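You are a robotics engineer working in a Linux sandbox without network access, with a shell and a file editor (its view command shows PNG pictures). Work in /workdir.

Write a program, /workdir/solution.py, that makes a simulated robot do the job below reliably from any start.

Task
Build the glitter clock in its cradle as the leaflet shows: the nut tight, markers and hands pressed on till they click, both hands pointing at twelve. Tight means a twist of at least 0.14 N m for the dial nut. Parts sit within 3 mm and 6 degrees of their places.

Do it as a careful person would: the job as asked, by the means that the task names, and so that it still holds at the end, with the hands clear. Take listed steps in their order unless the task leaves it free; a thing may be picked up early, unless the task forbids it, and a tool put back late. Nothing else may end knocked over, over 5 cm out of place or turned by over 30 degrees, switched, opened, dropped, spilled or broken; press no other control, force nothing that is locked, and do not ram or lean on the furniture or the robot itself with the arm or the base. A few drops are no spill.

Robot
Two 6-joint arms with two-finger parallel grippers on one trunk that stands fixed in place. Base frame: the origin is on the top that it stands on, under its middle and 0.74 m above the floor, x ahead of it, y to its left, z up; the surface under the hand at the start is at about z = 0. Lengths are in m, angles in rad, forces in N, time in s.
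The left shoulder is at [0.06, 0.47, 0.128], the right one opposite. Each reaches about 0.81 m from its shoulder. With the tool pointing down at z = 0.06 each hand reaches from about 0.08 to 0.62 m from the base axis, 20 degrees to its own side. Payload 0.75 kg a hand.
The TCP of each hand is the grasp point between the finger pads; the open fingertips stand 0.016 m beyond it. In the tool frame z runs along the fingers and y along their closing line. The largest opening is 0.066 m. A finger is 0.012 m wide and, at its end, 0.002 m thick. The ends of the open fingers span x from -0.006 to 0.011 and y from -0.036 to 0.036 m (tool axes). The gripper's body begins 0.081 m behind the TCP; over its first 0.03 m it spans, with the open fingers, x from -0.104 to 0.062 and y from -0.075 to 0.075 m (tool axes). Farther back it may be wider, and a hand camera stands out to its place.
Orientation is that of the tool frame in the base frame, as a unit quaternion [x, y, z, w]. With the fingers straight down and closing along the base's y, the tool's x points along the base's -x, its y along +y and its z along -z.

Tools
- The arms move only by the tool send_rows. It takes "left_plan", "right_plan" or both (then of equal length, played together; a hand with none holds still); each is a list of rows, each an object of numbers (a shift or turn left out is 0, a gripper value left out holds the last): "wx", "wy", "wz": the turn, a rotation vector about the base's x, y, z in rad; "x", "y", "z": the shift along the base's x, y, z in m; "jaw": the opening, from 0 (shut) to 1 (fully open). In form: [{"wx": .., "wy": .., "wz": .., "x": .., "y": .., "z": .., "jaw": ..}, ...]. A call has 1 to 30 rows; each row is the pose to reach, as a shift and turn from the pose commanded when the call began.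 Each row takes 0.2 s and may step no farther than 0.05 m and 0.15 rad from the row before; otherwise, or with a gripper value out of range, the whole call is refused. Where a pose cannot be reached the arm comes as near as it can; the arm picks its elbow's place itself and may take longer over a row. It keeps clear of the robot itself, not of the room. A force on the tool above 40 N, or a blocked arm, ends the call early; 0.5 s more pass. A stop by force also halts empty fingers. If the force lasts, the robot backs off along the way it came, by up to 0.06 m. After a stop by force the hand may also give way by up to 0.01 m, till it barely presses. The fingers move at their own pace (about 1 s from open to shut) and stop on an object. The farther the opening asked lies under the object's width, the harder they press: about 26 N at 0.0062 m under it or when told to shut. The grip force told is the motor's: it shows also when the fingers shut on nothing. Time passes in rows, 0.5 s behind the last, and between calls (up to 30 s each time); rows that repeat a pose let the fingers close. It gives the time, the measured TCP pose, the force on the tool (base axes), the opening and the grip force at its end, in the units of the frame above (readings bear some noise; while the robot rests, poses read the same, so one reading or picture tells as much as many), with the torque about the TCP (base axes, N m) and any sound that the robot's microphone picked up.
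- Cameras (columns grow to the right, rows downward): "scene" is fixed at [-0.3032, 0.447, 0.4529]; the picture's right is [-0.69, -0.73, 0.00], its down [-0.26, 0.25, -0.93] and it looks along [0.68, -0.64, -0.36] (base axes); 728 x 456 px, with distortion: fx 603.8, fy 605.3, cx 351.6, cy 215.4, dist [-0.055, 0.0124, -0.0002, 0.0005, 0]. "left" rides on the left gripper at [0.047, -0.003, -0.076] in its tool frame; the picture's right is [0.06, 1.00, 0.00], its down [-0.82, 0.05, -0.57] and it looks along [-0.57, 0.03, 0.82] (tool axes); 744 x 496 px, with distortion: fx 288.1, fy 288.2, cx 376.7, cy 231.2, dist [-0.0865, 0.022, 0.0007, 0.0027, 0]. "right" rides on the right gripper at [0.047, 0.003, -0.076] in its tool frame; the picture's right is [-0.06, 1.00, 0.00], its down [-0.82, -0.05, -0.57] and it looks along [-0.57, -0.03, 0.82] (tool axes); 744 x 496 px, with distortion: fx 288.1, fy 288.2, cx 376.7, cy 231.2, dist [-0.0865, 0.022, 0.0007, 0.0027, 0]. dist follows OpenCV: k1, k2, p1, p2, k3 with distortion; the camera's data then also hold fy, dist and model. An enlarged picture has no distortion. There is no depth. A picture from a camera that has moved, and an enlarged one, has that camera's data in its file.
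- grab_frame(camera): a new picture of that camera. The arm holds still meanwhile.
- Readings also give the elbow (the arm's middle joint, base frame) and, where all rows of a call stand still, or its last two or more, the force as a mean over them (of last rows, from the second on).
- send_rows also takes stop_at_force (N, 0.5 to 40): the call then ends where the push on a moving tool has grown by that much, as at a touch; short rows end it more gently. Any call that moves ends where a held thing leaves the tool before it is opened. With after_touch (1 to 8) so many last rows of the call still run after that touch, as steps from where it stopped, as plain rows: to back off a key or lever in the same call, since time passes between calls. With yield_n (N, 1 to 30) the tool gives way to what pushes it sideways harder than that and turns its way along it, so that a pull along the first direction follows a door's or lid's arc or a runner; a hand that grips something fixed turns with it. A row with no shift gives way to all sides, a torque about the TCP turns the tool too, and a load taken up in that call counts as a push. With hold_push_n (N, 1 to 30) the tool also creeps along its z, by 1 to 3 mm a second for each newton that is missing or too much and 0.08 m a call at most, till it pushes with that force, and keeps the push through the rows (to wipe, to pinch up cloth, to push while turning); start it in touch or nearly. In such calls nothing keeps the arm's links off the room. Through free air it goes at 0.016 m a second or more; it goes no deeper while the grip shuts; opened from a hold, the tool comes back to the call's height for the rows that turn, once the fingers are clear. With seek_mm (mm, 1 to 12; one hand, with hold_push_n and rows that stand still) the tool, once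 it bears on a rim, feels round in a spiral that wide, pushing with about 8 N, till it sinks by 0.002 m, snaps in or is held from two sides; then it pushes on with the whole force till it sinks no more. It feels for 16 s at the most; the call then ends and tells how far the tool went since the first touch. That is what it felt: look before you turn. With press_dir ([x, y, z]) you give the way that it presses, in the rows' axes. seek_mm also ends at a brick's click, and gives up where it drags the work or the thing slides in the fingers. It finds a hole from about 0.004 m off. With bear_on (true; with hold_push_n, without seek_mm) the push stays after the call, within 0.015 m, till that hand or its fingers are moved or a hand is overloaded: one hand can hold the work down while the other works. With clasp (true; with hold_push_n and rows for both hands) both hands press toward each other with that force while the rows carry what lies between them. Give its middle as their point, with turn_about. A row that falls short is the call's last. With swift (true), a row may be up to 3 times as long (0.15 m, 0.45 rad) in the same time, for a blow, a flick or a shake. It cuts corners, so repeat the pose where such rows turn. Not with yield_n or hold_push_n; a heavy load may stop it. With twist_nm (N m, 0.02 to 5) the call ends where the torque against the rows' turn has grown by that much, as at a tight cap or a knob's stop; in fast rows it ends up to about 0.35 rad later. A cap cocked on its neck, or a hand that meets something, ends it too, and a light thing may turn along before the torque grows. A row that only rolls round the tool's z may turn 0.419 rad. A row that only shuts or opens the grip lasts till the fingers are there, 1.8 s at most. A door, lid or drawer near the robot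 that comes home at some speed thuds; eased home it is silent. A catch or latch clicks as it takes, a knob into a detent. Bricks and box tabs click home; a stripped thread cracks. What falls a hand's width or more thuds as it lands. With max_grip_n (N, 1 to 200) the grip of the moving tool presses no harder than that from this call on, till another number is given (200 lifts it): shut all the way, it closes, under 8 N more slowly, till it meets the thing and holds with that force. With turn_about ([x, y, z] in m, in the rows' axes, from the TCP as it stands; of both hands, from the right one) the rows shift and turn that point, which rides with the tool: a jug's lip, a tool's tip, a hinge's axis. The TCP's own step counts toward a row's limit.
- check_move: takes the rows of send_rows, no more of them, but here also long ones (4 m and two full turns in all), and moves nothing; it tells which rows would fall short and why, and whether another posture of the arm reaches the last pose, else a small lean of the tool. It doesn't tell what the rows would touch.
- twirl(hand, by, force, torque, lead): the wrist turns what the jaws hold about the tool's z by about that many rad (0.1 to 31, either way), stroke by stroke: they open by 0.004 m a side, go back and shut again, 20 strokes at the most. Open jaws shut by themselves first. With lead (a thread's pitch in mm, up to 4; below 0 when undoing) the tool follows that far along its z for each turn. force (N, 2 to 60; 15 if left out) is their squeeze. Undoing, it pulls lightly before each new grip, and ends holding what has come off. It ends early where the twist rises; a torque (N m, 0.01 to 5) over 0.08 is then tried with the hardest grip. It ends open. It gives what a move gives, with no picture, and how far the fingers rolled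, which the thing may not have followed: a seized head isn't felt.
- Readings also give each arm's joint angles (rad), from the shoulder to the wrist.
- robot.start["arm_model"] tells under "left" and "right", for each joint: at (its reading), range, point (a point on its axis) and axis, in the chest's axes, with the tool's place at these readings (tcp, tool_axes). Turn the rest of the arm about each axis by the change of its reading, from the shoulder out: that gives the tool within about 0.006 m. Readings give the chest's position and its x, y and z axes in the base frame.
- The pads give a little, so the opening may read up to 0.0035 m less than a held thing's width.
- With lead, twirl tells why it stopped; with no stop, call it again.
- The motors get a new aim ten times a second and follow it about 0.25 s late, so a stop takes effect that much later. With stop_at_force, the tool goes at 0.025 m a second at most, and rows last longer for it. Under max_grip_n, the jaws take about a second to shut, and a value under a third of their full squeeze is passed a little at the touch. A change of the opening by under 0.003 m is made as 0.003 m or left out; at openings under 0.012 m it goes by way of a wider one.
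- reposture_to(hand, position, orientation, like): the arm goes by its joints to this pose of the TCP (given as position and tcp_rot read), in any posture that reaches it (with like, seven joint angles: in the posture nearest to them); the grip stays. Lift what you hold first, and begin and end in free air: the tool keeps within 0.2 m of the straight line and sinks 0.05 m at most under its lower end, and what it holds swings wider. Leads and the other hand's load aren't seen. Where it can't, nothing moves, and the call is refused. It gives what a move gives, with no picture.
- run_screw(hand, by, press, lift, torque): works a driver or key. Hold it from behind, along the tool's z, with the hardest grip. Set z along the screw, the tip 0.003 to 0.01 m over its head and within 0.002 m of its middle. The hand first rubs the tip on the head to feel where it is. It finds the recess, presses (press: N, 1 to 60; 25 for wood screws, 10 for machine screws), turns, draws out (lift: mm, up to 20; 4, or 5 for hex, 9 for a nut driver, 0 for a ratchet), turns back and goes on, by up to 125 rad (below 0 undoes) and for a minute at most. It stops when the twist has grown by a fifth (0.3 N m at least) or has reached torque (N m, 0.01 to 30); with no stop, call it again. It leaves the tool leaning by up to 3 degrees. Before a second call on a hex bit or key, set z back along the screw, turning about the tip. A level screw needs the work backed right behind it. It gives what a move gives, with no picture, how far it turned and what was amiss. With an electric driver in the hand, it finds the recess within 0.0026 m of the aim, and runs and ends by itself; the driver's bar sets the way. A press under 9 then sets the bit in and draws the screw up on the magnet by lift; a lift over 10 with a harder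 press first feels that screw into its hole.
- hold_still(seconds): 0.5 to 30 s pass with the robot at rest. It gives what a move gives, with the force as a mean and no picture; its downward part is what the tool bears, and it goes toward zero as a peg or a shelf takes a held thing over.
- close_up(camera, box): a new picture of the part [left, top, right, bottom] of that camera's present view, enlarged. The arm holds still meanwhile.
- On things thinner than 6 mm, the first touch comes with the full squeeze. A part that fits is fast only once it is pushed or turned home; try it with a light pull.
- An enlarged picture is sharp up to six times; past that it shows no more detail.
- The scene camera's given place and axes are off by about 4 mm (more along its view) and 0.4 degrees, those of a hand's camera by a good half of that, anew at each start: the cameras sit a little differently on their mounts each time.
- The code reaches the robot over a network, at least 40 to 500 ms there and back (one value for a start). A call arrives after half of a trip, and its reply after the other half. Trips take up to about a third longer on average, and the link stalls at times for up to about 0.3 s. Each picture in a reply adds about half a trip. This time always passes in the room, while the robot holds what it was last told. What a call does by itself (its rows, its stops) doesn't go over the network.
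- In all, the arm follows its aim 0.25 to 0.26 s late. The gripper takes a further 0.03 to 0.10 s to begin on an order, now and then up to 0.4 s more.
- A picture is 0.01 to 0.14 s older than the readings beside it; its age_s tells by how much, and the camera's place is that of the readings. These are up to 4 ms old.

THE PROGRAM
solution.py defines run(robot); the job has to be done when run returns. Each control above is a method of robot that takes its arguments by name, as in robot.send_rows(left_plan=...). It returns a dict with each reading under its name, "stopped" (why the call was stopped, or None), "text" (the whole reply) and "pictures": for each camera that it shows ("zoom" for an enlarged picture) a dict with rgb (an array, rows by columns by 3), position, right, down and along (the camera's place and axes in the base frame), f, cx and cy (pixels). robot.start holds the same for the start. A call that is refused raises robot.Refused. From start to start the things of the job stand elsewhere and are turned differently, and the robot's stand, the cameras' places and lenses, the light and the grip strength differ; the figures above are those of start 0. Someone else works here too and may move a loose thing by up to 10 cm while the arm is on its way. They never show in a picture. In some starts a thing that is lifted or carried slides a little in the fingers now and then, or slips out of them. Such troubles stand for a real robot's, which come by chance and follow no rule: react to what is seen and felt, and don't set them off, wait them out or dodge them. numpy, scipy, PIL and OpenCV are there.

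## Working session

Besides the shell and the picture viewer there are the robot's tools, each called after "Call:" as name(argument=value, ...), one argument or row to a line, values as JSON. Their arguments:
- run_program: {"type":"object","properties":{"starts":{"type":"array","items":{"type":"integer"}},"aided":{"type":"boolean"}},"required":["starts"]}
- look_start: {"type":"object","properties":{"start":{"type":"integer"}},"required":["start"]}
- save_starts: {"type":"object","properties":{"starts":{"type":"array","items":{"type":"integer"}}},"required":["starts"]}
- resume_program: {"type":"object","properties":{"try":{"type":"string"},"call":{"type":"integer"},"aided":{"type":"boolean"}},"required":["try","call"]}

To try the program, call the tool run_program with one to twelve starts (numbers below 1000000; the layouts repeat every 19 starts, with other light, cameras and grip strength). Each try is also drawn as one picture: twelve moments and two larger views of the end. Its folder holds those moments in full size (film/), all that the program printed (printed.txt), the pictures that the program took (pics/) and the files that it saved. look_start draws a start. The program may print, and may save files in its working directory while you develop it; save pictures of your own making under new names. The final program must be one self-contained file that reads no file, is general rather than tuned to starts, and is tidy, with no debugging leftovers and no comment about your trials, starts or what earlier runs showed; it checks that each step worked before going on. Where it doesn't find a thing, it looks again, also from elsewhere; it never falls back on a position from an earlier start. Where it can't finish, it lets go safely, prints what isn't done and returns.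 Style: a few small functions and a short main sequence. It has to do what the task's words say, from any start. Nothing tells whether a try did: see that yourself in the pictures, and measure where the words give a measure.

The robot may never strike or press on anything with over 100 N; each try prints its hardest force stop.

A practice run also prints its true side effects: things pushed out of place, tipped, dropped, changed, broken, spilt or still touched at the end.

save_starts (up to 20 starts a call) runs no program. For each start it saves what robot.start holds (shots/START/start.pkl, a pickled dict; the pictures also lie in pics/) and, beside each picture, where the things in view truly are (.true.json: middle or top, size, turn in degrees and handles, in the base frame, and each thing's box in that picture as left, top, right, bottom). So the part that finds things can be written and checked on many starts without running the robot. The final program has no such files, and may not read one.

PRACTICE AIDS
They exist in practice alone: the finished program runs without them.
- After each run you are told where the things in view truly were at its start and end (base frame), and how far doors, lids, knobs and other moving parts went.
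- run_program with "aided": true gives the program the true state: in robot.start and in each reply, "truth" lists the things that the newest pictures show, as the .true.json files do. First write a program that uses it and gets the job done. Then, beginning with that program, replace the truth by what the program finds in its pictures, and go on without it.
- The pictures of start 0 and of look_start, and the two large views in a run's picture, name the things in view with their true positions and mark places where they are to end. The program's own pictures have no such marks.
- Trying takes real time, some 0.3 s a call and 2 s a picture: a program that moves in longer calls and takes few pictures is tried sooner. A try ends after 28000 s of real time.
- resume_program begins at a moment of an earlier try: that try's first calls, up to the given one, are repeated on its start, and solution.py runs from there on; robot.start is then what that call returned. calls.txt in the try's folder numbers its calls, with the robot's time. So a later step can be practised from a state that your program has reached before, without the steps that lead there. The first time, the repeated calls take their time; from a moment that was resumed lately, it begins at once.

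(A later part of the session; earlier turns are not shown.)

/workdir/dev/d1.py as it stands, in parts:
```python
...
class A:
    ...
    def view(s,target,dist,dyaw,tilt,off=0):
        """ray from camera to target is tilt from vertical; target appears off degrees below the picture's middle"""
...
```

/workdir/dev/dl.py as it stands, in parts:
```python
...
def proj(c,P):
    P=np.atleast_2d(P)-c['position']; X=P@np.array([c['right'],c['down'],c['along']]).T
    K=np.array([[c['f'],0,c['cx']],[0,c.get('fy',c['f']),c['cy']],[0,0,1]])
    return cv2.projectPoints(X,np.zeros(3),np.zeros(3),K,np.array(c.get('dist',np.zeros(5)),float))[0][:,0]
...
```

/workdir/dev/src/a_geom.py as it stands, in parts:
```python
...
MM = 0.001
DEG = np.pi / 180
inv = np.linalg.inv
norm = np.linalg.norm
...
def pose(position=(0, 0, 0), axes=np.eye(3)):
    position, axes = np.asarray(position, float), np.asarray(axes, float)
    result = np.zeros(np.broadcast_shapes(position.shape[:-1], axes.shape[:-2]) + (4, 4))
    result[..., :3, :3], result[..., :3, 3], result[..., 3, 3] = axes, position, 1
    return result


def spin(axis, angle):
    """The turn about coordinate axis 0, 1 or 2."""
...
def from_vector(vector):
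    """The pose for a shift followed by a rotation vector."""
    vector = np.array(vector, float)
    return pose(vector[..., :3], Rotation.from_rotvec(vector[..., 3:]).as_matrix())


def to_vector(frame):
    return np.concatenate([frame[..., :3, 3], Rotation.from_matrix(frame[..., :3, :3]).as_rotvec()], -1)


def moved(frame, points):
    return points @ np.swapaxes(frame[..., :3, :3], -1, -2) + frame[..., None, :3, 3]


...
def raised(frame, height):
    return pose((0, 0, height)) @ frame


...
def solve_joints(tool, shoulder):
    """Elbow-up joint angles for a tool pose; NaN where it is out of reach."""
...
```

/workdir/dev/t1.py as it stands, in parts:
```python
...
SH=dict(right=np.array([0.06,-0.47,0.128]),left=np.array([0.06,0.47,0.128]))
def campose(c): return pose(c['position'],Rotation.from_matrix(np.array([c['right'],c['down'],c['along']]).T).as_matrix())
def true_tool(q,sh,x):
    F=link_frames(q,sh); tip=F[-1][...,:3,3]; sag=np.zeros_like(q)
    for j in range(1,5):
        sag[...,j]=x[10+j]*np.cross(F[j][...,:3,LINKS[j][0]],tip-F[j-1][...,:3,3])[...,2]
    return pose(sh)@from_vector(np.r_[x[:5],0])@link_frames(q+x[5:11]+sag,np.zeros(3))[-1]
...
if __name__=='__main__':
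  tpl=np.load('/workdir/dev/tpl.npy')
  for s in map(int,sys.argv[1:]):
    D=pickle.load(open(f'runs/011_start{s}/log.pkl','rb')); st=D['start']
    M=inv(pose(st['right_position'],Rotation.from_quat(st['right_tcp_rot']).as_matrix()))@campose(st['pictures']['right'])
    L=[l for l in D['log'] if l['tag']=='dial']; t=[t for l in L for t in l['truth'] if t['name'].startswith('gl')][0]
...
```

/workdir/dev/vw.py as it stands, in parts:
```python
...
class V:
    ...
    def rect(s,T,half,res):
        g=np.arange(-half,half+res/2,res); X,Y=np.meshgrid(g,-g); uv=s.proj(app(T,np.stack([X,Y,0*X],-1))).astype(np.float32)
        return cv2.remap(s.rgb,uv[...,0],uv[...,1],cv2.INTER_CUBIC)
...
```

```bash
cd /workdir; export OMP_NUM_THREADS=1 OPENBLAS_NUM_THREADS=1; python -c "
import numpy as np; t=np.load('dev/tpl.npy'); print(t.shape,t.dtype,t.min(),t.max())"; sed -i "s#tpl=np.load('/workdir/dev/tpl.npy')#tpl=np.load('/workdir/dev/tpl.npy'); tpl=reg.band(tpl) if tpl.ndim==3 else tpl.astype(np.float32)#" dev/t1.py; time python dev/t1.py 0 3 9 13 16
```

```text
(641, 641, 3) float32 0.0 170.6885
0 9 rms [0.4134 0.5601 0.1976 0.358  0.3928 0.3058]
[ -5.6792   1.4843  -1.4051  -0.5099   2.4443  -5.461    6.0904 -16.7545   7.8057  -3.5016 -49.2898   5.0562   0.2135   4.231   -0.5237  -1.9686  -2.9955   2.8535
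   0.3026  -0.749   -0.9529   0.0222  -0.0058   0.2941]
3 10 rms [0.2176 0.3428 0.2361 0.2735 0.3625 0.303 ]
[  5.4514  -0.6416  -0.4416   3.2354  -0.0876  -9.7177  -2.8265   6.2017  21.3866  20.9584 -32.9078   0.3788   9.1137   9.4199  -3.5106  -0.7158  -2.7904   3.84
  -0.9028   0.6547   0.1251  -0.0213   0.0025  -0.0048]
9 9 rms [0.3891 0.2399 0.3742 0.3842 0.4015 0.3282]
[ -5.6549   0.6424  -0.1149  -3.8034   2.4697  12.1315  -0.5966  -2.3266 -33.8929 -25.0453 -18.6076   0.3745   3.7695   4.3538   1.3777   1.2642  -1.2685   0.3554
  -4.5687  -2.5043  -2.0856   0.0221  -0.0025  -0.0633]
13 9 rms [0.382  0.3829 0.5145 0.344  0.1744 0.3858]
[ -3.6729  -0.3796   0.587   -1.5323  -0.5137  -5.5138  -3.5967   9.854   10.7456 -29.524  -26.5893  -2.1904   8.2954   2.7236  -9.9047   2.6794   1.2578   1.5501
  -6.2268  -4.2365  -3.5589   0.0143   0.0015   0.1307]
16 10 rms [0.4851 0.2753 0.5923 0.4198 0.262  0.3635]
[  3.5541   1.5501  -0.3735  -0.8656  -2.4898  11.0312   3.7243  -3.964  -37.2444  27.1154  11.2855  -1.5733   2.9257   6.1996   1.5648  -3.2202  -0.3755   1.4692
  -2.4636  -1.1756  -0.3939  -0.0139  -0.0061   0.013 ]
real	0m19.567s
user	0m19.385s
sys	0m0.852s
```

```bash
cd /workdir; export OMP_NUM_THREADS=1 OPENBLAS_NUM_THREADS=1; cat > dev/t2.py <<'EOF'
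from t1 import *
def views(s,tag,key='zoom',side='right'):
    D=pickle.load(open(f'/workdir/runs/011_start{s}/log.pkl','rb')); c=pickle.load(open(f'/tmp/cal{s}.pkl','rb')); x,M=c['x'],c['M']; out=[]
    for l in D['log']:
        if l['tag']==tag and l['side']==side:
            v=vw.V(l[key]); v.tool=true_tool(solve_joints(v.T0@inv(M),SH[side]),SH[side],x); v.T=v.tool@M@from_vector(x[15:21]); v.truth=l['truth']; out.append(v)
    return out
def grid(im,half,res,step=0.01):
    im=im.copy()
    for g in np.arange(-int(half/step),int(half/step)+1)*step:
        k=int(round((g+half)/res)); im[k,::4]=(0,255,0); im[::4,k]=(0,255,0)
    return im
if __name__=='__main__':
    V=views(0,'cradle'); t=[t for t in V[0].truth if 'cradle' in t['name']][0]; T=pose((*t['centre'][:2],0))@spin(2,np.radians(t['yaw']))
    # plane sweep for heights
    zs=np.arange(0,0.046,0.001); R=np.array([[cv2.GaussianBlur(np.log(v.rect(raised(T,z),.08,.0004).astype(np.float32).mean(2)+10),(0,0),.7) for v in V] for z in zs])
    R=R-np.array([[cv2.GaussianBlur(a,(0,0),5) for a in r] for r in R])
    S=np.median(np.abs(R-np.median(R,1,keepdims=True)),1)/(np.abs(np.median(R,1))*0+1); 
    Cn=np.array([cv2.GaussianBlur(a,(0,0),4)/(cv2.GaussianBlur(np.abs(np.median(r,0)),(0,0),4)+.003) for a,r in zip(S,R)]); Z=zs[Cn.argmin(0)]
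    for name,(x,y) in dict(base=(0,-.055),base2=(.055,0),floor=(0,0),wall=(.033,0),wall2=(.02,.038),post=(.053,.053)).items(): print(name,Z[int((.08-y)/.0004),int((.08+x)/.0004)])
    ims=[grid(np.clip(np.median([v.rect(raised(T,z),.08,.00025) for v in V],0)*2,0,255).astype(np.uint8),.08,.00025) for z in(.012,.032,.042)]
    cv2.imwrite('/tmp/m1.png',np.hstack(ims)[:,:,::-1])
EOF
cd dev; python t2.py
```

```text
base 0.014
base2 0.015
floor 0.03
wall 0.036000000000000004
wall2 0.037
post 0.043000000000000003
```

View /tmp/m1.png

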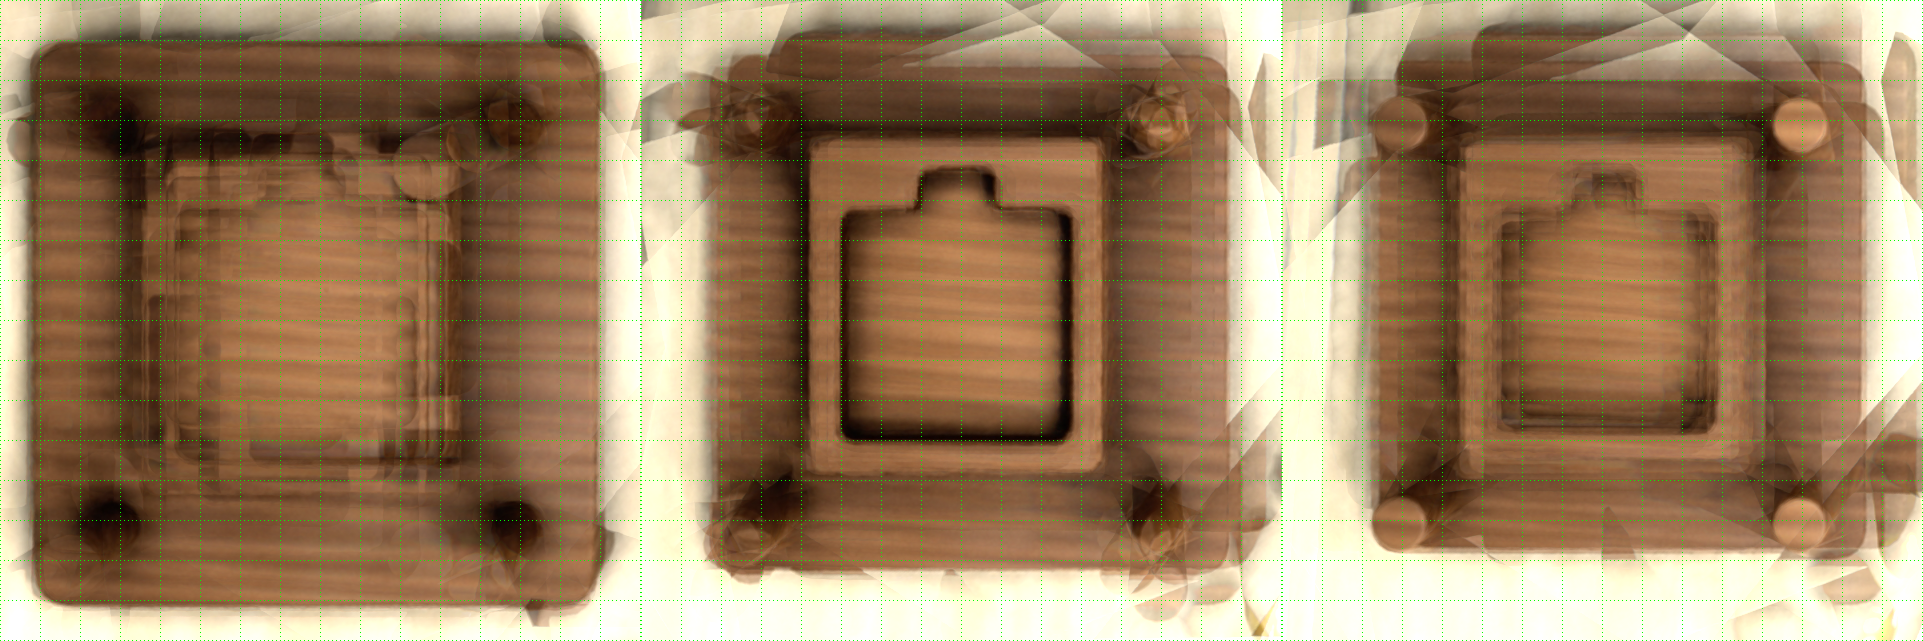

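```bash
cd /workdir; export OMP_NUM_THREADS=1 OPENBLAS_NUM_THREADS=1; cat > /tmp/c.py <<'EOF'
import pickle,cv2,numpy as np
np.set_printoptions(precision=2,suppress=True,linewidth=170)
import sys; sys.path.insert(0,'/workdir/dev'); import vw
W=[]
pts=[]
for s in range(19):
    st=pickle.load(open(f'shots/{s}/start.pkl','rb'))
    for side in('left','right'):
        c=st['pictures'][side]; v=vw.V(c); g=np.stack(np.meshgrid(np.arange(.05,.45,.004),np.arange(-.6,.12,.004),[0]),-1).reshape(-1,3)
        uv=v.proj(g); X=vw.app(vw.inv(v.T),g); ok=(uv[:,0]>0)&(uv[:,0]<743)&(uv[:,1]>0)&(uv[:,1]<495)&(np.hypot(X[:,0],X[:,1])<1.6*X[:,2])
        im=cv2.blur(c['rgb'].astype(np.float32),(3,3)); px=im[uv[ok,1].astype(int),uv[ok,0].astype(int)]; px=px[px[:,1]>60]
        ch=np.log(px[:,[0,2]]/px[:,1:2]+1e-3); H,a,b=np.histogram2d(ch[:,0],ch[:,1],bins=[np.arange(-.2,.5,.02),np.arange(-.7,.1,.02)]); H=cv2.GaussianBlur(H,(0,0),1); i,j=np.unravel_index(H.argmax(),H.shape)
        m=np.hypot(ch[:,0]-a[i]-.01,ch[:,1]-b[j]-.01)<.06; w=np.median(px[m],0); W.append(np.r_[np.log(w[[0,2]]/w[1]),w[1],m.mean()])
        f=np.log((im[::2,::2]+2)/(w+2)).reshape(-1,3); pts.append(np.c_[f[:,0]-f[:,1],f[:,2]-f[:,1],f[:,1]])
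W=np.array(W); print(W.min(0),W.mean(0),W.max(0))
P=np.vstack(pts); out=[]
for lo,hi in[(-3,-1.5),(-1.5,-.7),(-.7,-.3),(-.3,.6)]:
    m=(P[:,2]>lo)&(P[:,2]<hi); H=np.histogram2d(P[m,1],P[m,0],bins=[np.linspace(-2,1.3,441),np.linspace(-1,1,441)])[0]
    im=cv2.applyColorMap(np.clip(np.log1p(H)*35,0,255).astype(np.uint8),cv2.COLORMAP_JET)
    for u in np.arange(-.8,1,.2): im[::4,int((u+1)*220)]=255; cv2.putText(im,f'{u:.1f}',(int((u+1)*220)-12,10),0,.33,(255,255,255),1)
    for v in np.arange(-1.8,1.3,.3): im[int((v+2)/3.3*440),::4]=255; cv2.putText(im,f'{v:.1f}',(0,int((v+2)/3.3*440)),0,.33,(255,255,255),1)
    out.append(im)
cv2.imwrite('/tmp/m1.png',np.hstack(out))
EOF
python /tmp/c.py
```

```text
[nan nan nan nan] [nan nan nan nan] [nan nan nan nan]
numpy/_core/fromnumeric.py:3860: RuntimeWarning: Mean of empty slice.
  return _methods._mean(a, axis=axis, dtype=dtype,
numpy/_core/_methods.py:136: RuntimeWarning: invalid value encountered in divide
  ret = um.true_divide(
/tmp/c.py:13: RuntimeWarning: Mean of empty slice.
  m=np.hypot(ch[:,0]-a[i]-.01,ch[:,1]-b[j]-.01)<.06; w=np.median(px[m],0); W.append(np.r_[np.log(w[[0,2]]/w[1]),w[1],m.mean()])
numpy/_core/_methods.py:144: RuntimeWarning: invalid value encountered in scalar divide
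  ret = ret.dtype.type(ret / rcount)
```

View /tmp/m1.png

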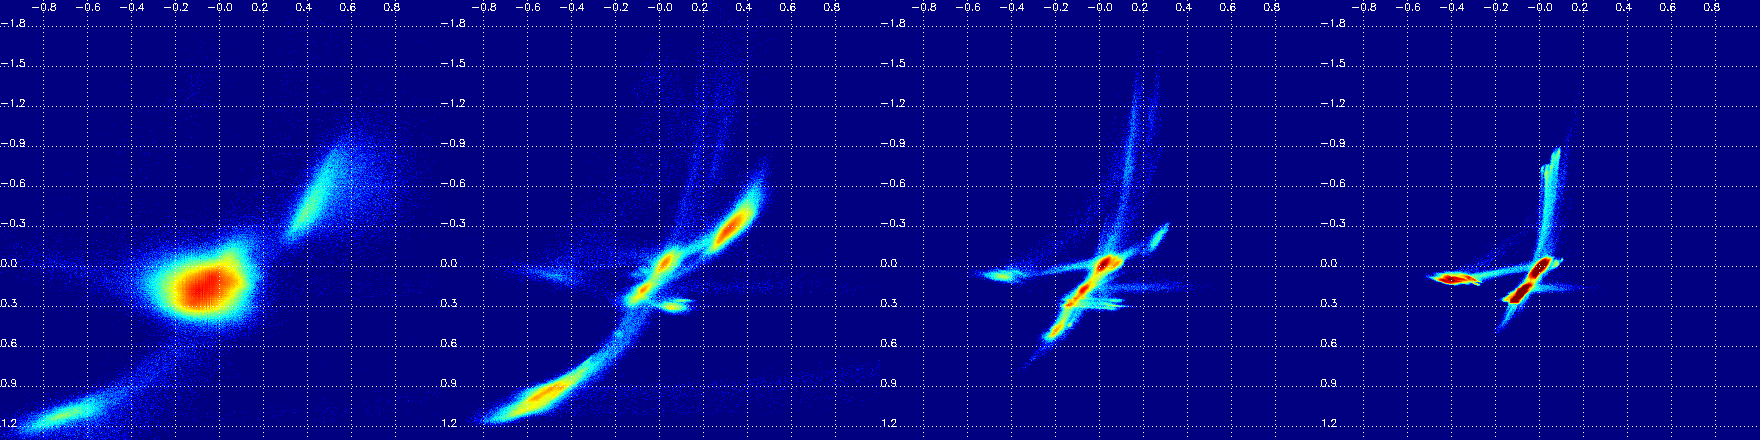

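```bash
cd /workdir; cat > dev/src/b_vision.py <<'EOF'
from a_geom import *  # DEV


# ---------------------------------------------------------------- pictures and colours

def camera_pose(data):
    axes = np.array([data["right"], data["down"], data["along"]]).T
    return pose(data["position"], Rotation.from_matrix(axes).as_matrix())


def ramp(value, low, high):
    return np.clip((value - low) / (high - low), 0, 1)


# How much a colour looks like a material. Its arguments are logarithms, all zero for the bare table.
def green(red, blue, light):
    return ramp(-red, 0.12, 0.28) * ramp(blue, 0.5, 0.3) * ramp(light, -1.5, -1.1)


def brown(red, blue, light):
    return ramp(red, 0.1, 0.24) * ramp(red + 0.3 * blue, 0.0, 0.1) * ramp(blue, 0.1, -0.05)


def gold(red, blue, light):
    return ramp(blue, -0.2, -0.5) * ramp(red + 0.3 * blue, 0.1, 0.0)


def black(red, blue, light):
    return ramp(light - 2.5 * np.clip(blue, 0, 0.2), -0.65, -1.15) * ramp(blue, -0.5, -0.25)


def pale(red, blue, light):
    return ramp(blue + 0.4 * red, 0.04, 0.12) * ramp(blue, 0.9, 0.7) * ramp(light, -1.5, -1.1)


def table(red, blue, light):
    return ramp(np.hypot(red, blue), 0.14, 0.08) * ramp(light, -1.3, -0.9)


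class Picture:
    """A picture with its camera's true pose and the colour that the table has in that camera."""

    def __init__(self, data, camera, tint=(1, 1, 1), fingers=()):
        self.rgb = cv2.GaussianBlur(data["rgb"].astype(np.float32), (0, 0), 0.8)
        self.size = np.array(self.rgb.shape[1::-1])
        self.focal = np.array([data["f"], data.get("fy", data["f"])])
        self.centre = np.array([data["cx"], data["cy"]])
        self.lens = np.array(data.get("dist", np.zeros(5)), float)
        self.camera = camera
        self.white = np.array(tint) * np.percentile(self.rgb[::8, ::8, 1], 80)
        self.clear = np.ones(self.rgb.shape[:2], np.uint8)
        for finger in fingers:
            cv2.fillConvexPoly(self.clear, cv2.convexHull(self.project(finger).astype(np.int32)), 0)

    def project(self, points):
        local = (points - self.camera[:3, 3]) @ self.camera[:3, :3]
        flat = local[..., :2] / np.maximum(local[..., 2:], 0.005)
        square = np.minimum((flat ** 2).sum(-1, keepdims=True), 4)
        k1, k2, p1, p2 = self.lens[:4]
        skew = np.array([p2, p1])
        bent = flat * (1 + square * (k1 + square * k2) + 2 * (flat @ skew)[..., None]) + square * skew
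        return bent * self.focal + self.centre

    def on_level(self, pixels, height):
        """Where the rays of these pixels meet a level plane."""
        matrix = np.array([[self.focal[0], 0, self.centre[0]], [0, self.focal[1], self.centre[1]], [0, 0, 1]])
        flat = cv2.undistortPoints(np.array(pixels, float).reshape(-1, 1, 2), matrix, self.lens)[:, 0]
        rays = np.c_[flat, np.ones(len(flat))] @ self.camera[:3, :3].T
        return self.camera[:3, 3] + rays * (height - self.camera[2, 3]) / np.minimum(rays[:, 2:], -0.01)

    def sample(self, pixels):
        return cv2.remap(self.rgb, pixels.astype(np.float32), None, cv2.INTER_LINEAR)

    def shows(self, pixels):
        """Which pixels lie in the picture, clear of the fingers."""
        spots = np.clip(pixels, 0, self.size - 1)
        return (spots == pixels).all(-1) & (self.clear[spots[..., 1].astype(int), spots[..., 0].astype(int)] > 0)

    def likeness(self, material, rgb=None):
        logs = np.log(((self.rgb if rgb is None else rgb) + 3) / (self.white + 3).astype(np.float32))
        return material(logs[..., 0] - logs[..., 1], logs[..., 2] - logs[..., 1], logs[..., 1])

    def pixels_per_metre(self, point):
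        return self.focal[0] / max((point - self.camera[:3, 3]) @ self.camera[:3, 2], 0.01)


# ---------------------------------------------------------------- shapes of the parts (sizes in mm)

def lathe(*profile, at=(0, 0), sides=32):
    """Points of a round solid from (radius, height) pairs."""
    angles = np.arange(sides) * 2 * np.pi / sides
    return MM * np.array([(at[0] + radius * np.cos(a), at[1] + radius * np.sin(a), z)
                          for radius, z in profile for a in angles])


def slab(width, length, corner, heights, at=(0, 0)):
    """Points of a plate with round corners."""
    points = lathe(*[(corner, z) for z in heights])
    outward = np.sign(np.round(points[:, :2], 9) + 1e-12 * points[:, 1::-1])
    points[:, :2] += MM * (outward * (width / 2 - corner, length / 2 - corner) + at)
    return points


class Shape:
    """A part: convex solids that make its outline, and closed lines marked on its top."""

    def __init__(self, name, material, solids, marks=()):
        self.name, self.material, self.solids, self.marks = name, material, solids, marks
        points = np.vstack(solids)
        self.radius, self.height = norm(points[:, :2], axis=1).max(), points[:, 2].max()


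def socket_place(hour):
    return 66 * np.array([np.sin(hour * np.pi / 6), np.cos(hour * np.pi / 6)])


TRAY = Shape("tray", green, [slab(135, 180, 8, (0, 6.5))])
CRADLE = Shape("cradle", brown, [slab(140, 140, 10, (0, 13.5)), slab(73, 83, 3, (13, 35), at=(0, 5))]
               + [lathe((6.7, 13), (6.7, 42), at=at) for at in itertools.product((-50, 50), repeat=2)])
DIAL = Shape("dial", pale, [lathe((80, 0), (80, 10), sides=120)],
             [lathe((7.1 if hour % 3 else 8.65, 10), at=socket_place(hour)) for hour in range(12)])


# ---------------------------------------------------------------- fitting a shape to its edges

def contour(picture, shape, frame, count):
    """Points on the shape's outline and marks, their outward normals in the picture, and which are marks."""
    pieces = list(shape.solids) + list(shape.marks)
    hulls = []
    for piece in pieces:
        pixels = picture.project(moved(frame, piece))
        order = cv2.convexHull(pixels.astype(np.float32), returnPoints=False)[:, 0]
        steps = np.roll(pixels[order], -1, 0) - pixels[order]
        lengths = norm(steps, axis=1) + 1e-9
        hulls.append((piece[order], pixels[order], steps[:, ::-1] * (1, -1) / lengths[:, None], lengths))
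    spacing = sum(hull[3].sum() for hull in hulls) / count
    found = []
    for index, (corners, _, normals, lengths) in enumerate(hulls):
        ends = np.r_[0, np.cumsum(lengths)]
        along = np.interp(np.arange(spacing / 2, ends[-1], spacing), ends, np.arange(len(ends)))
        edge = along.astype(int)
        points = corners[edge] + (np.roll(corners, -1, 0) - corners)[edge] * (along - edge)[:, None]
        keep, is_mark = np.ones(len(points), bool), index >= len(shape.solids)
        pixels = picture.project(moved(frame, points))
        for other, (_, outer, sides, _) in enumerate(hulls[:len(shape.solids)]):
            if other != index and not is_mark:
                keep &= (pixels @ sides.T - (outer * sides).sum(1)).max(1) > 1.5
        found.append(np.c_[points, normals[edge], np.full(len(points), is_mark)][keep])
    found = np.vstack(found)
    return found[:, :3], found[:, 3:5], found[:, 5] > 0


def find_edges(picture, material, pixels, normals, is_mark, reach):
    """How far along each normal the material ends, how clearly, and whether that spot is in view."""
    stride = max(1.0, reach / 14)
    offsets = np.arange(-17, 18) * stride
    line = pixels[:, None] + offsets[:, None] * normals[:, None]
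    across = stride * normals[:, None, ::-1] * (1, -1)
    colours = np.mean([picture.sample(line + side * across) for side in (-1.5, 0, 1.5)], 0)
    like, shown = picture.likeness(material, colours), picture.shows(line)
    step = norm(colours[:, 4:-2] - colours[:, 2:-4], axis=2) / picture.white[1]
    lit = ramp(colours[:, 6:, 1] / picture.white[1], 0.15, 0.3)
    ending = np.where(is_mark[:, None], 0.5, np.clip(like[:, :-6] - like[:, 6:], 0, 1)) * lit
    score = step * ending * shown[:, 6:] * shown[:, :-6] * ramp(np.abs(offsets[3:-3]), 1.5 * reach + 1, reach / 3)
    best = score.argmax(1)[:, None]
    near = np.clip(best + np.arange(-2, 3), 0, score.shape[1] - 1)
    peak = np.take_along_axis(step, near, 1)
    peak = np.maximum(peak - peak.max(1, keepdims=True) / 2, 0) + 1e-9
    shift = (offsets[3:-3][near] * peak).sum(1) / peak.sum(1)
    return shift, ramp(score.max(1), 0.01, 0.08), shown[:, 14] & shown[:, 20]


class Fit:
    """A shape's pose fitted to pictures. `slack` is how far (mm, degrees) it may plausibly be from the guess."""

    def __init__(self, pictures, shape, guess, slack, reaches, count=160):
        self.shape, self.pose = shape, guess
        spread = np.array(slack) * np.repeat([MM, DEG], 3)
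        for reach in reaches:
            rows = np.vstack([self.equations(picture, reach * MM, count) for picture in pictures])
            slopes, gaps, clarity, shown = rows[:, :6], rows[:, 6], rows[:, 7], rows[:, 8]
            drift, change = to_vector(inv(guess) @ self.pose), np.zeros(6)
            for tolerance in np.maximum(reach * MM / np.array([2, 3, 4, 6]), 0.12 * MM):
                weights = clarity / (1 + ((gaps - slopes @ change) / tolerance) ** 2) ** 2
                self.information = slopes.T * weights @ slopes / (4 * tolerance) ** 2
                change = np.linalg.solve(self.information + np.diag(spread ** -2.0),
                                         slopes.T * weights @ gaps / (4 * tolerance) ** 2 - drift / spread ** 2)
            self.pose = self.pose @ from_vector(change)
        self.in_view = shown.mean()
        self.match = (clarity / (1 + ((gaps - slopes @ change) / (reach * MM / 3)) ** 4)).sum() / max(shown.sum(), 20)
        self.rows = np.c_[gaps - slopes @ change, clarity, shown]  # DEV

    def equations(self, picture, reach, count):
        points, normals, is_mark = contour(picture, self.shape, self.pose, count)
        scale = picture.pixels_per_metre(self.pose[:3, 3])
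        nudged = picture.project(moved(self.pose @ from_vector(np.eye(7, 6) * 1e-6), points))
        shift, clarity, shown = find_edges(picture, self.shape.material, nudged[6], normals, is_mark, reach * scale)
        slopes = ((nudged[:6] - nudged[6]) * normals).sum(2).T / 1e-6
        return np.c_[slopes / scale, shift / scale, clarity, shown]
EOF
cat > dev/t3.py <<'EOF'
from t1 import *
from b_vision import *
import time
def tint_of(pics):
    px=np.vstack([cv2.blur(c['rgb'].astype(np.float32),(3,3))[:170:4,::4].reshape(-1,3) for c in pics])+3; px=px[px[:,1]>np.percentile(px[:,1],30)]
    ch=np.log(px[:,[0,2]]/px[:,1:2]); H,a,b=np.histogram2d(*ch.T,bins=[np.arange(-.3,.5,.02),np.arange(-.7,.2,.02)]); i,j=np.unravel_index(cv2.GaussianBlur(H,(0,0),1).argmax(),H.shape)
    m=np.hypot(ch[:,0]-a[i]-.01,ch[:,1]-b[j]-.01)<.06; r,b=np.exp(np.median(ch[m],0)); return np.array([r,1,b])
def pictures(s,tag,key='zoom',side='right'):
    D=pickle.load(open(f'/workdir/runs/011_start{s}/log.pkl','rb')); c=pickle.load(open(f'/tmp/cal{s}.pkl','rb')); x,M=c['x'],c['M']; out=[]
    tint=tint_of([l['pic'] for l in D['log'] if l['tag']=='survey' and l['side']==side])
    for l in D['log']:
        if l['tag']==tag and l['side']==side:
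            tool=true_tool(solve_joints(campose(l[key])@inv(M),SH[side]),SH[side],x); p=Picture(l[key],tool@M@from_vector(x[15:21]),tint); p.truth=l['truth']; p.tool=tool; out.append(p)
    return out
def draw(p,shape,T,reach=1,count=160,size=None):
    im=np.clip(p.rgb*150/p.white[1],0,255).astype(np.uint8)[:,:,::-1].copy(); im[p.clear==0,2]+=40
    pts,n,mk=contour(p,shape,T,count); uv=p.project(moved(T,pts)); sh,cl,shown=find_edges(p,shape.material,uv,n,mk,reach*MM*p.pixels_per_metre(T[:3,3]))
    for a,b,c,d in zip(uv,n,sh,cl):
        cv2.circle(im,tuple(int(v) for v in a*16),24,(0,255,0) if d>.3 else (0,0,255),-1,cv2.LINE_AA,4)
        if d>.3: cv2.line(im,tuple(int(v) for v in a*16),tuple(int(v) for v in (a+b*c*10)*16),(255,255,0),1,cv2.LINE_AA,4)
    return im if size is None else cv2.resize(im,size,interpolation=cv2.INTER_AREA)
def mont(ims,cols,name='/tmp/m1.png'):
    ims=ims+[ims[0]*0]*(-len(ims)%cols); cv2.imwrite(name,np.vstack([np.hstack(ims[i:i+cols]) for i in range(0,len(ims),cols)]))
def start_pose(P,shape):
    if shape is TRAY:
        p=P[0]; v,u=np.nonzero(cv2.erode((p.likeness(green)>.5).astype(np.uint8),np.ones((3,3)))); c,wh,a=cv2.minAreaRect(p.on_level(np.c_[u,v][::5],.005)[:,:2].astype(np.float32))
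        return pose((*c,0))@spin(2,(a+90*(wh[0]>wh[1]))*DEG)
    t=[t for t in P[0].truth if t['name'].endswith(shape.name)][0]
    return pose((*t['centre'][:2],.045*(shape is DIAL)))@spin(2,np.radians(t['yaw']))
if __name__=='__main__':
    s=int(sys.argv[1]); ims=[]
    for shape in(CRADLE,DIAL,TRAY):
        P=pictures(s,shape.name); T=start_pose(P,shape); t0=time.time()
        F=Fit(P,shape,T,[10,10,10,5,5,10],[8,4,2,1,1],320); print(shape.name,to_vector(inv(T)@F.pose)*1e3,F.match,F.in_view,time.time()-t0)
        for p in P:
            f=Fit([p],shape,F.pose,[10,10,10,5,5,10],[4,2,1,1],320); print('   ',np.round(to_vector(inv(F.pose)@f.pose)*1e3,2),np.round(np.sqrt(np.diag(inv(f.information+np.eye(6))))*1e3,2),round(f.match,2))
        ims+=[draw(p,shape,F.pose,1,240,(620,460)) for p in P[:4:3]]
    mont(ims,3)
EOF
cd dev;  export OMP_NUM_THREADS=1 OPENBLAS_NUM_THREADS=1; python t3.py 0
```

```text
cradle [-0.7672 -0.8132  0.3513 -1.7668 -0.8031 -0.5176] 0.526879423614792 1.0 0.14268946647644043
    [-0.16  0.29  1.19 11.63  0.93  0.41] [ 0.12  0.13  0.4  11.43  8.35  2.8 ] 0.84
    [ 0.01  0.38 -0.28 -6.5   2.92 -4.02] [0.21 0.37 0.38 7.98 7.61 4.89] 0.57
    [ 0.16 -0.53  0.12  7.91  4.3  -0.52] [0.15 0.13 0.39 6.11 7.23 2.46] 0.86
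    [-1.11 -0.49 -0.6  -0.02 -4.42  1.53] [0.37 0.31 0.47 4.34 3.51 3.05] 0.67
    [ 0.05 -0.03  0.33 -1.54 -1.2  -2.22] [0.32 0.13 0.29 5.75 5.71 2.93] 0.56
    [ 0.33  0.13 -0.74  2.99  1.53 -0.89] [0.16 0.17 0.42 6.53 5.89 3.68] 0.67
    [-0.44 -0.32 -0.26  1.41 -7.05  1.13] [0.29 0.29 0.7  7.22 6.22 2.97] 0.73
    [-1.05 -0.1  -0.22  3.83 -4.12 -2.01] [0.28 0.15 0.33 5.45 3.68 3.35] 0.75
    [ 0.06  0.36  0.32 -2.78 -1.36  0.27] [0.1  0.35 0.44 5.66 4.88 3.05] 0.64
    [-0.02  0.1   0.4  11.03 -0.68 -0.36] [ 0.25  0.25  0.3  17.35  9.68  3.26] 0.66
dial [ 0.1247  0.2194 -0.4821 -1.9909  3.4115  0.71  ] 0.4996321297119999 1.0 0.20588016510009766
    [ 0.06  0.   -0.33  2.14 -8.99 -0.79] [0.09 0.09 0.27 6.5  6.05 1.97] 0.72
    [  0.02   0.06   0.21  -1.19 -14.96  -1.95] [0.16 0.1  0.25 4.01 3.96 2.43] 0.64
    [ 0.34 -0.15 -0.65  4.24 10.08  2.18] [0.16 0.11 0.39 5.79 6.22 2.93] 0.58
    [-0.18  0.76 -0.78  3.1  -2.31 -0.07] [0.12 0.34 0.29 2.67 2.58 2.9 ] 0.59
    [-0.04 -0.09  0.82 10.18 -6.49 -1.77] [0.15 0.14 0.29 4.34 4.35 2.84] 0.56
    [-0.01 -0.3  -0.13  5.1   2.78 -0.84] [0.15 0.19 0.31 3.88 3.75 2.63] 0.5
    [ -0.08   1.32  -0.32 -18.61  -3.84   7.01] [0.12 0.29 0.51 4.59 5.4  3.25] 0.57
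    [ 0.69  0.85 -0.75  3.22 -3.23 -1.55] [0.15 0.22 0.26 2.63 2.91 3.03] 0.6
    [-0.68  0.37 -0.54  1.59 -0.15  0.62] [0.2  0.23 0.27 2.85 3.01 2.69] 0.54
tray [ 2.1186 -1.8082 -1.8994  9.602  42.4598 -2.696 ] 0.259446791427384 1.0 0.10365986824035645
    [  0.74  -0.16  -3.27 -14.89 -24.07   1.91] [0.08 0.1  0.27 3.31 3.91 1.55] 0.79
    [ -3.97   2.27  -5.51  -6.8  -41.02   2.49] [0.23 0.13 0.23 4.71 6.01 2.13] 0.68
    [ -0.79  -0.22   1.62   7.14 -34.02 -13.64] [12.07  9.28 10.4  64.28 33.11 62.45] 0.4
    [  2.69   3.51  -2.58  -9.32 -12.54   5.4 ] [0.15 0.21 0.31 4.58 3.18 2.39] 0.62
    [ -1.84   5.02  -2.49  -1.75 -42.21   2.  ] [0.13 0.06 0.17 2.13 3.56 1.34] 0.69
    [ -4.84  -5.04  -9.86 -13.76 -47.59   3.83] [0.08 0.15 0.35 2.64 4.32 1.26] 0.95
    [ -6.06   0.17  -1.15  -9.82 -53.63   1.26] [0.32 0.11 0.5  2.93 5.06 2.47] 0.65
    [ -1.04  -3.07  -2.06 -22.46 -42.38   3.74] [0.09 0.22 0.23 2.08 3.25 1.94] 0.59
```

View /tmp/m1.png

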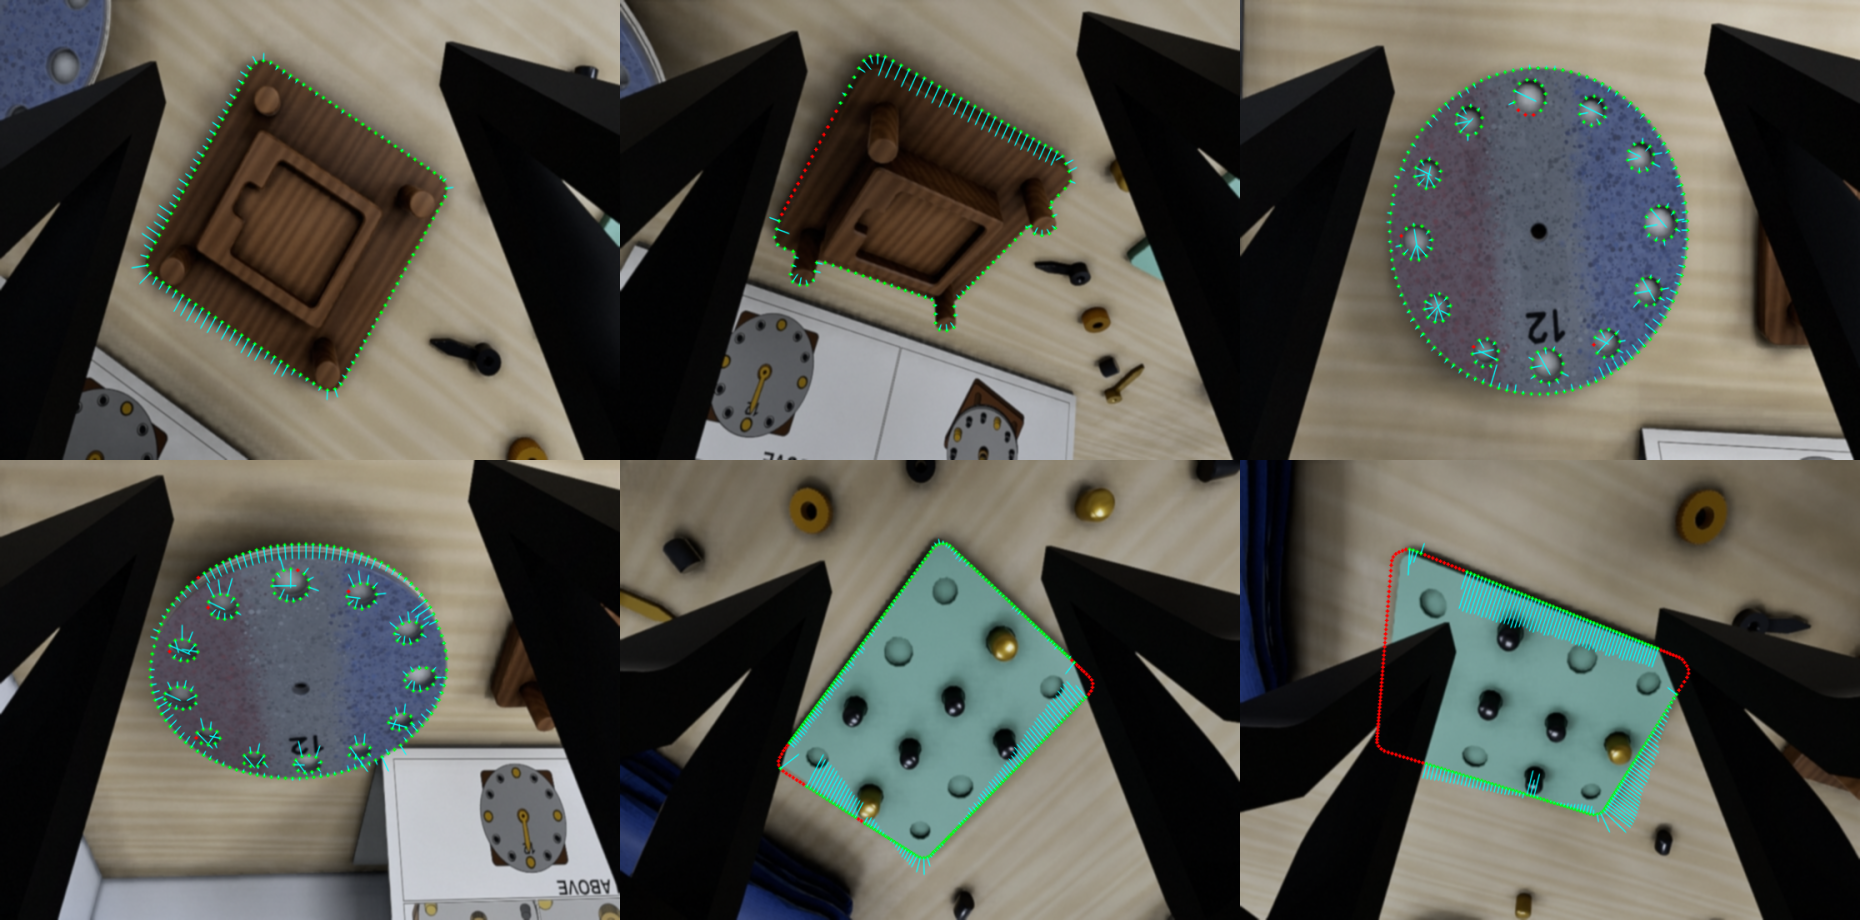

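```bash
cd /workdir/dev; cat > t4.py <<'EOF'
from t3 import *
def fit_dims(make,x0,sets,slack,reaches=(3,1.5,1,1),its=6,count=240,step=0.3):
    """sets: list of (pictures,pose). Gauss-Newton on shape sizes with a pose for each set"""
    x=np.array(x0,float); poses=[T for _,T in sets]
    for it in range(its):
        reach=reaches[min(it,len(reaches)-1)]; H=np.eye(len(x))*1e0/(3**2); g=np.zeros(len(x)); ms=[]
        for k,(P,_) in enumerate(sets):
            sh=make(*x); F=Fit(P,sh,poses[k],slack,[reach*2,reach],count); poses[k]=F.pose; ms.append(F.match); A=[]
            for p in P:
                pts,n,mk=contour(p,sh,F.pose,count); E=F.equations(p,reach*MM,count); uv=p.project(moved(F.pose,pts)); sc=p.pixels_per_metre(F.pose[:3,3]); cols=[]
                allp=np.vstack(list(sh.solids)+list(sh.marks)); U=p.project(moved(F.pose,allp)); idx=norm(allp[None]-pts[:,None],axis=2).argmin(1)
                for i in range(len(x)):
                    s2=make(*(x+np.eye(len(x))[i]*1e-3)); d=(np.vstack(list(s2.solids)+list(s2.marks))-allp)[idx]
                    cols.append(((p.project(moved(F.pose,pts+d))-uv)*n).sum(1)/sc/1e-3)
                A.append(np.c_[np.array(cols).T,E])
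            A=np.vstack(A); J=A[:,:len(x)+6]; r=A[:,-3]; w=A[:,-2]/(1+(r/(reach*MM/4))**2)**2/(0.0005)**2
            N=J.T*w@J; b=J.T*w@r; m=len(x); N[m:,m:]+=np.diag((np.array(slack)*np.repeat([MM,DEG],3))**-2.)
            S=N[:m,m:]@inv(N[m:,m:]); H+=N[:m,:m]-S@N[m:,:m]; g+=b[:m]-S@b[m:]
        x+=np.linalg.solve(H,g)
    print('dims',np.round(x,2),'+-',np.round(np.sqrt(np.diag(inv(H))),2),'match',np.round(ms,2)); return x,poses
if __name__=='__main__':
    S=(0,3,9,13,16)
    sets=[(P,start_pose(P,TRAY)) for P in(pictures(s,'tray') for s in S)]
    mk=lambda w,l,c,h:Shape('tray',green,[slab(w,l,c,(0,h))])
    x,T=fit_dims(mk,[130,175,6,6],sets,[10,10,5,2,2,10],(5,3,2,1.5,1),8)
    for t in T: print(to_vector(t)*1e3)
    ims=[draw(p,mk(*x),T[0],1,240,(620,460)) for p in sets[0][0][:6]]; mont(ims,3)
    sets=[(P,start_pose(P,CRADLE)) for P in(pictures(s,'cradle') for s in S if s!=9)]
    mk=lambda w,c,h,bw,bh,r,ph,at:Shape("cradle", brown, [slab(w,w,c, (0,h)), slab(bw, bw+10, 3, (13, bh), at=(0, 5))]+ [lathe((r, 13), (r, ph), at=a) for a in itertools.product((-at, at), repeat=2)])
    x,T=fit_dims(mk,[140,10,13.5,73,35,6.7,42,50],sets,[10,10,5,2,2,10],(2,1.5,1),6)
    for t in T: print(to_vector(t)*1e3)
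EOF
export OMP_NUM_THREADS=1 OPENBLAS_NUM_THREADS=1; time python t4.py
```

```text
dims [129.73 174.74   6.79   2.98] +- [0.03 0.04 0.12 0.25] match [0.61 0.63 0.51 0.62 0.52]
[ 309.4322   12.3565    3.7325    0.0365   -4.9741 3138.7953]
[ 258.5147  -32.5795    4.2102    4.3766   -1.3943 3127.5706]
[ 306.2878   10.2232    3.5338    3.7651   -1.5456 3141.1059]
[ 174.0923  -18.4016    3.5615   -0.0428    9.3673 3129.2557]
[257.5726  11.6784   4.5471  -2.2652  -0.6263  -0.2901]
dims [140.05   8.97  13.31  72.99  34.75   6.79  41.37  50.03] +- [0.08 0.19 0.1  0.12 0.1  0.04 0.07 0.03] match [0.55 0.6  0.59 0.55]
[  404.7458  -240.1508     0.4927    -2.1193     2.7384 -3107.4073]
[  318.9157  -244.5422     0.8076    -2.3963     1.7176 -1572.3562]
[  269.3695  -194.1009     0.4306    -2.0506     1.321  -1575.5631]
[ 324.7379 -262.1258    0.77      1.3014    1.1197 -959.1123]
real	0m8.070s
user	0m7.475s
sys	0m0.505s
```

View /tmp/m1.png

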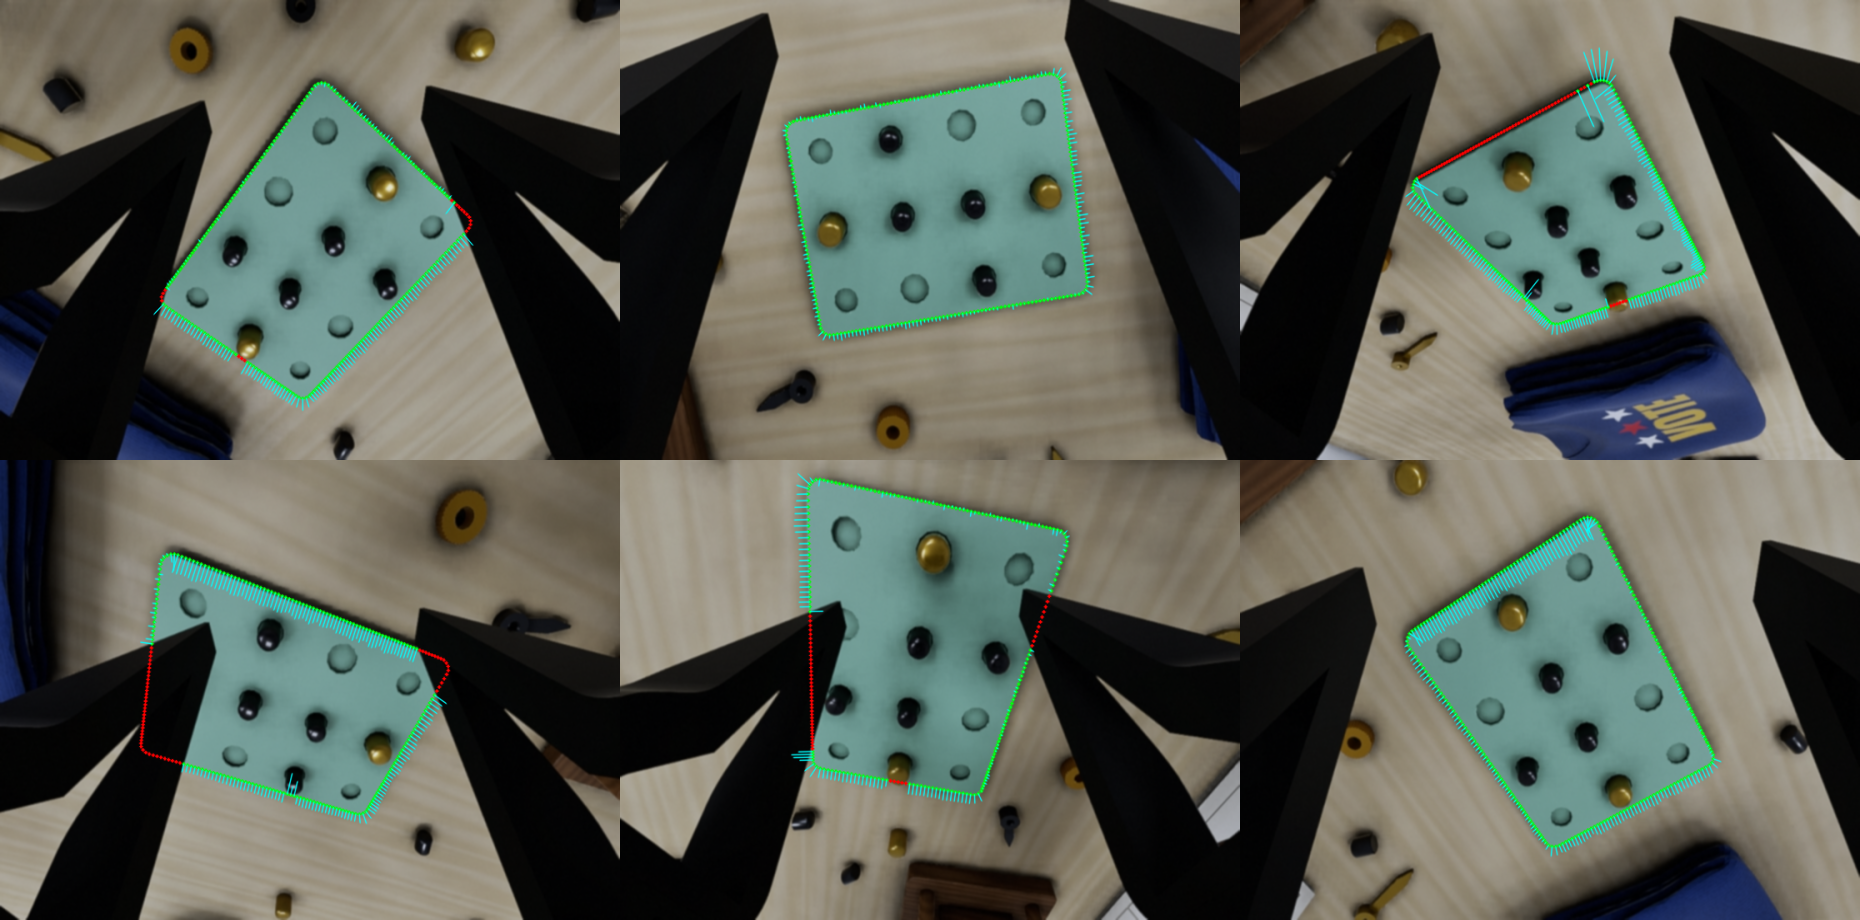

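```bash
cd /workdir/dev; cat > t5.py <<'EOF'
from t4 import *
import json,glob
def runpics(run,s,names,side='right'):
    c=pickle.load(open(f'/tmp/cal{s}.pkl','rb')); x,M=c['x'],c['M']; out=[]
    D=pickle.load(open(f'/workdir/runs/011_start{s}/log.pkl','rb')); tint=tint_of([l['pic'] for l in D['log'] if l['tag']=='survey' and l['side']==side])
    for n in names:
        d=json.load(open(f'/workdir/runs/{run}_start{s}/pics/{n}.json')); d['rgb']=cv2.imread(f'/workdir/runs/{run}_start{s}/pics/{n}.png')[:,:,::-1]
        tool=true_tool(solve_joints(campose(d)@inv(M),SH[side]),SH[side],x); p=Picture(d,tool@M@from_vector(x[15:21]),tint); p.tool=tool; out.append(p)
    return out
def rect(p,T,half,res):
    g=np.arange(-half,half+res/2,res); X,Y=np.meshgrid(g,-g); return p.sample(p.project(moved(T,np.stack([X,Y,0*X],-1))))*150/p.white[1]
def grid(im,half,res,step=0.005):
    im=np.clip(im,0,255).astype(np.uint8)[:,:,::-1].copy()
    for g in np.arange(-int(half/step),int(half/step)+1)*step:
        k=min(int(round((g+half)/res)),len(im)-1); c=(0,255,0) if abs(g)>1e-9 else (0,0,255); im[k,::4]=c; im[::4,k]=c
    return im
if __name__=='__main__':
    print(open('/workdir/runs/005_start0/pics/035_zoom.json').read()[:600])
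    P=runpics('005',0,['035_zoom','040_zoom'])
    mk=lambda w,c,h,tw,tl,tc:Shape('m',black,[slab(w,w,c,(0,h)),slab(tw,20,tc,(0,h),at=(0,w/2+tl-10))])
    T=pose((.113,-.256,0))@spin(2,-76*DEG)@pose((0,-.005,0))
    x,T=fit_dims(mk,[56,3,14,18,10,3],[(P,T)],[10,10,1,1,1,10],(4,3,2,1),7); T=T[0]; print(to_vector(T)*1e3)
    ims=[draw(p,mk(*x),T,1,200,(620,420)) for p in P]
    # shaft profile: vertical plane through the shaft facing camera 2
    c=P[1].camera[:3,3]-T[:3,3]; V=pose(T[:3,3]+[0,0,.03])@spin(2,np.arctan2(c[1],c[0])+np.pi/2)@spin(0,np.pi/2); print('elev',np.degrees(np.arctan2(c[2]-.03,np.hypot(*c[:2]))))
    ims.append(cv2.resize(grid(rect(P[1],V,.025,.0001),.025,.0001),(620,420)))
    Q=pictures(0,'tray')+pictures(0,'cradle')
    for p0 in([.40,-.115],[.49,.05]):
        pass
    a=runpics('005',0,['064_zoom','069_zoom'])
    im=np.median([rect(p,pose((.45,-.03,.002)),.13,.0004) for p in Q[:8]],0); ims.append(cv2.resize(grid(im,.13,.0004,.02),(620,620))[100:520])
    mont(ims,2)
EOF
export OMP_NUM_THREADS=1 OPENBLAS_NUM_THREADS=1; time python t5.py
```

```text
{"position": [0.1025, -0.2646, 0.1998], "right": [-0.8414, 0.5399, -0.0228], "down": [0.5357, 0.8387, 0.0979], "along": [0.072, 0.0701, -0.995], "f": 872.8, "cx": 375.7, "cy": 272.9, "age_s": 0.047}
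dims [55.81  3.31 16.17 18.    9.99  3.4 ] +- [0.13 0.35 0.43 0.27 0.13 0.18] match [0.86]
[  108.5258  -254.9185     0.1727     0.9707    13.1278 -1332.2815]
elev 53.77836406583498
real	0m1.736s
user	0m1.309s
sys	0m0.407s
```

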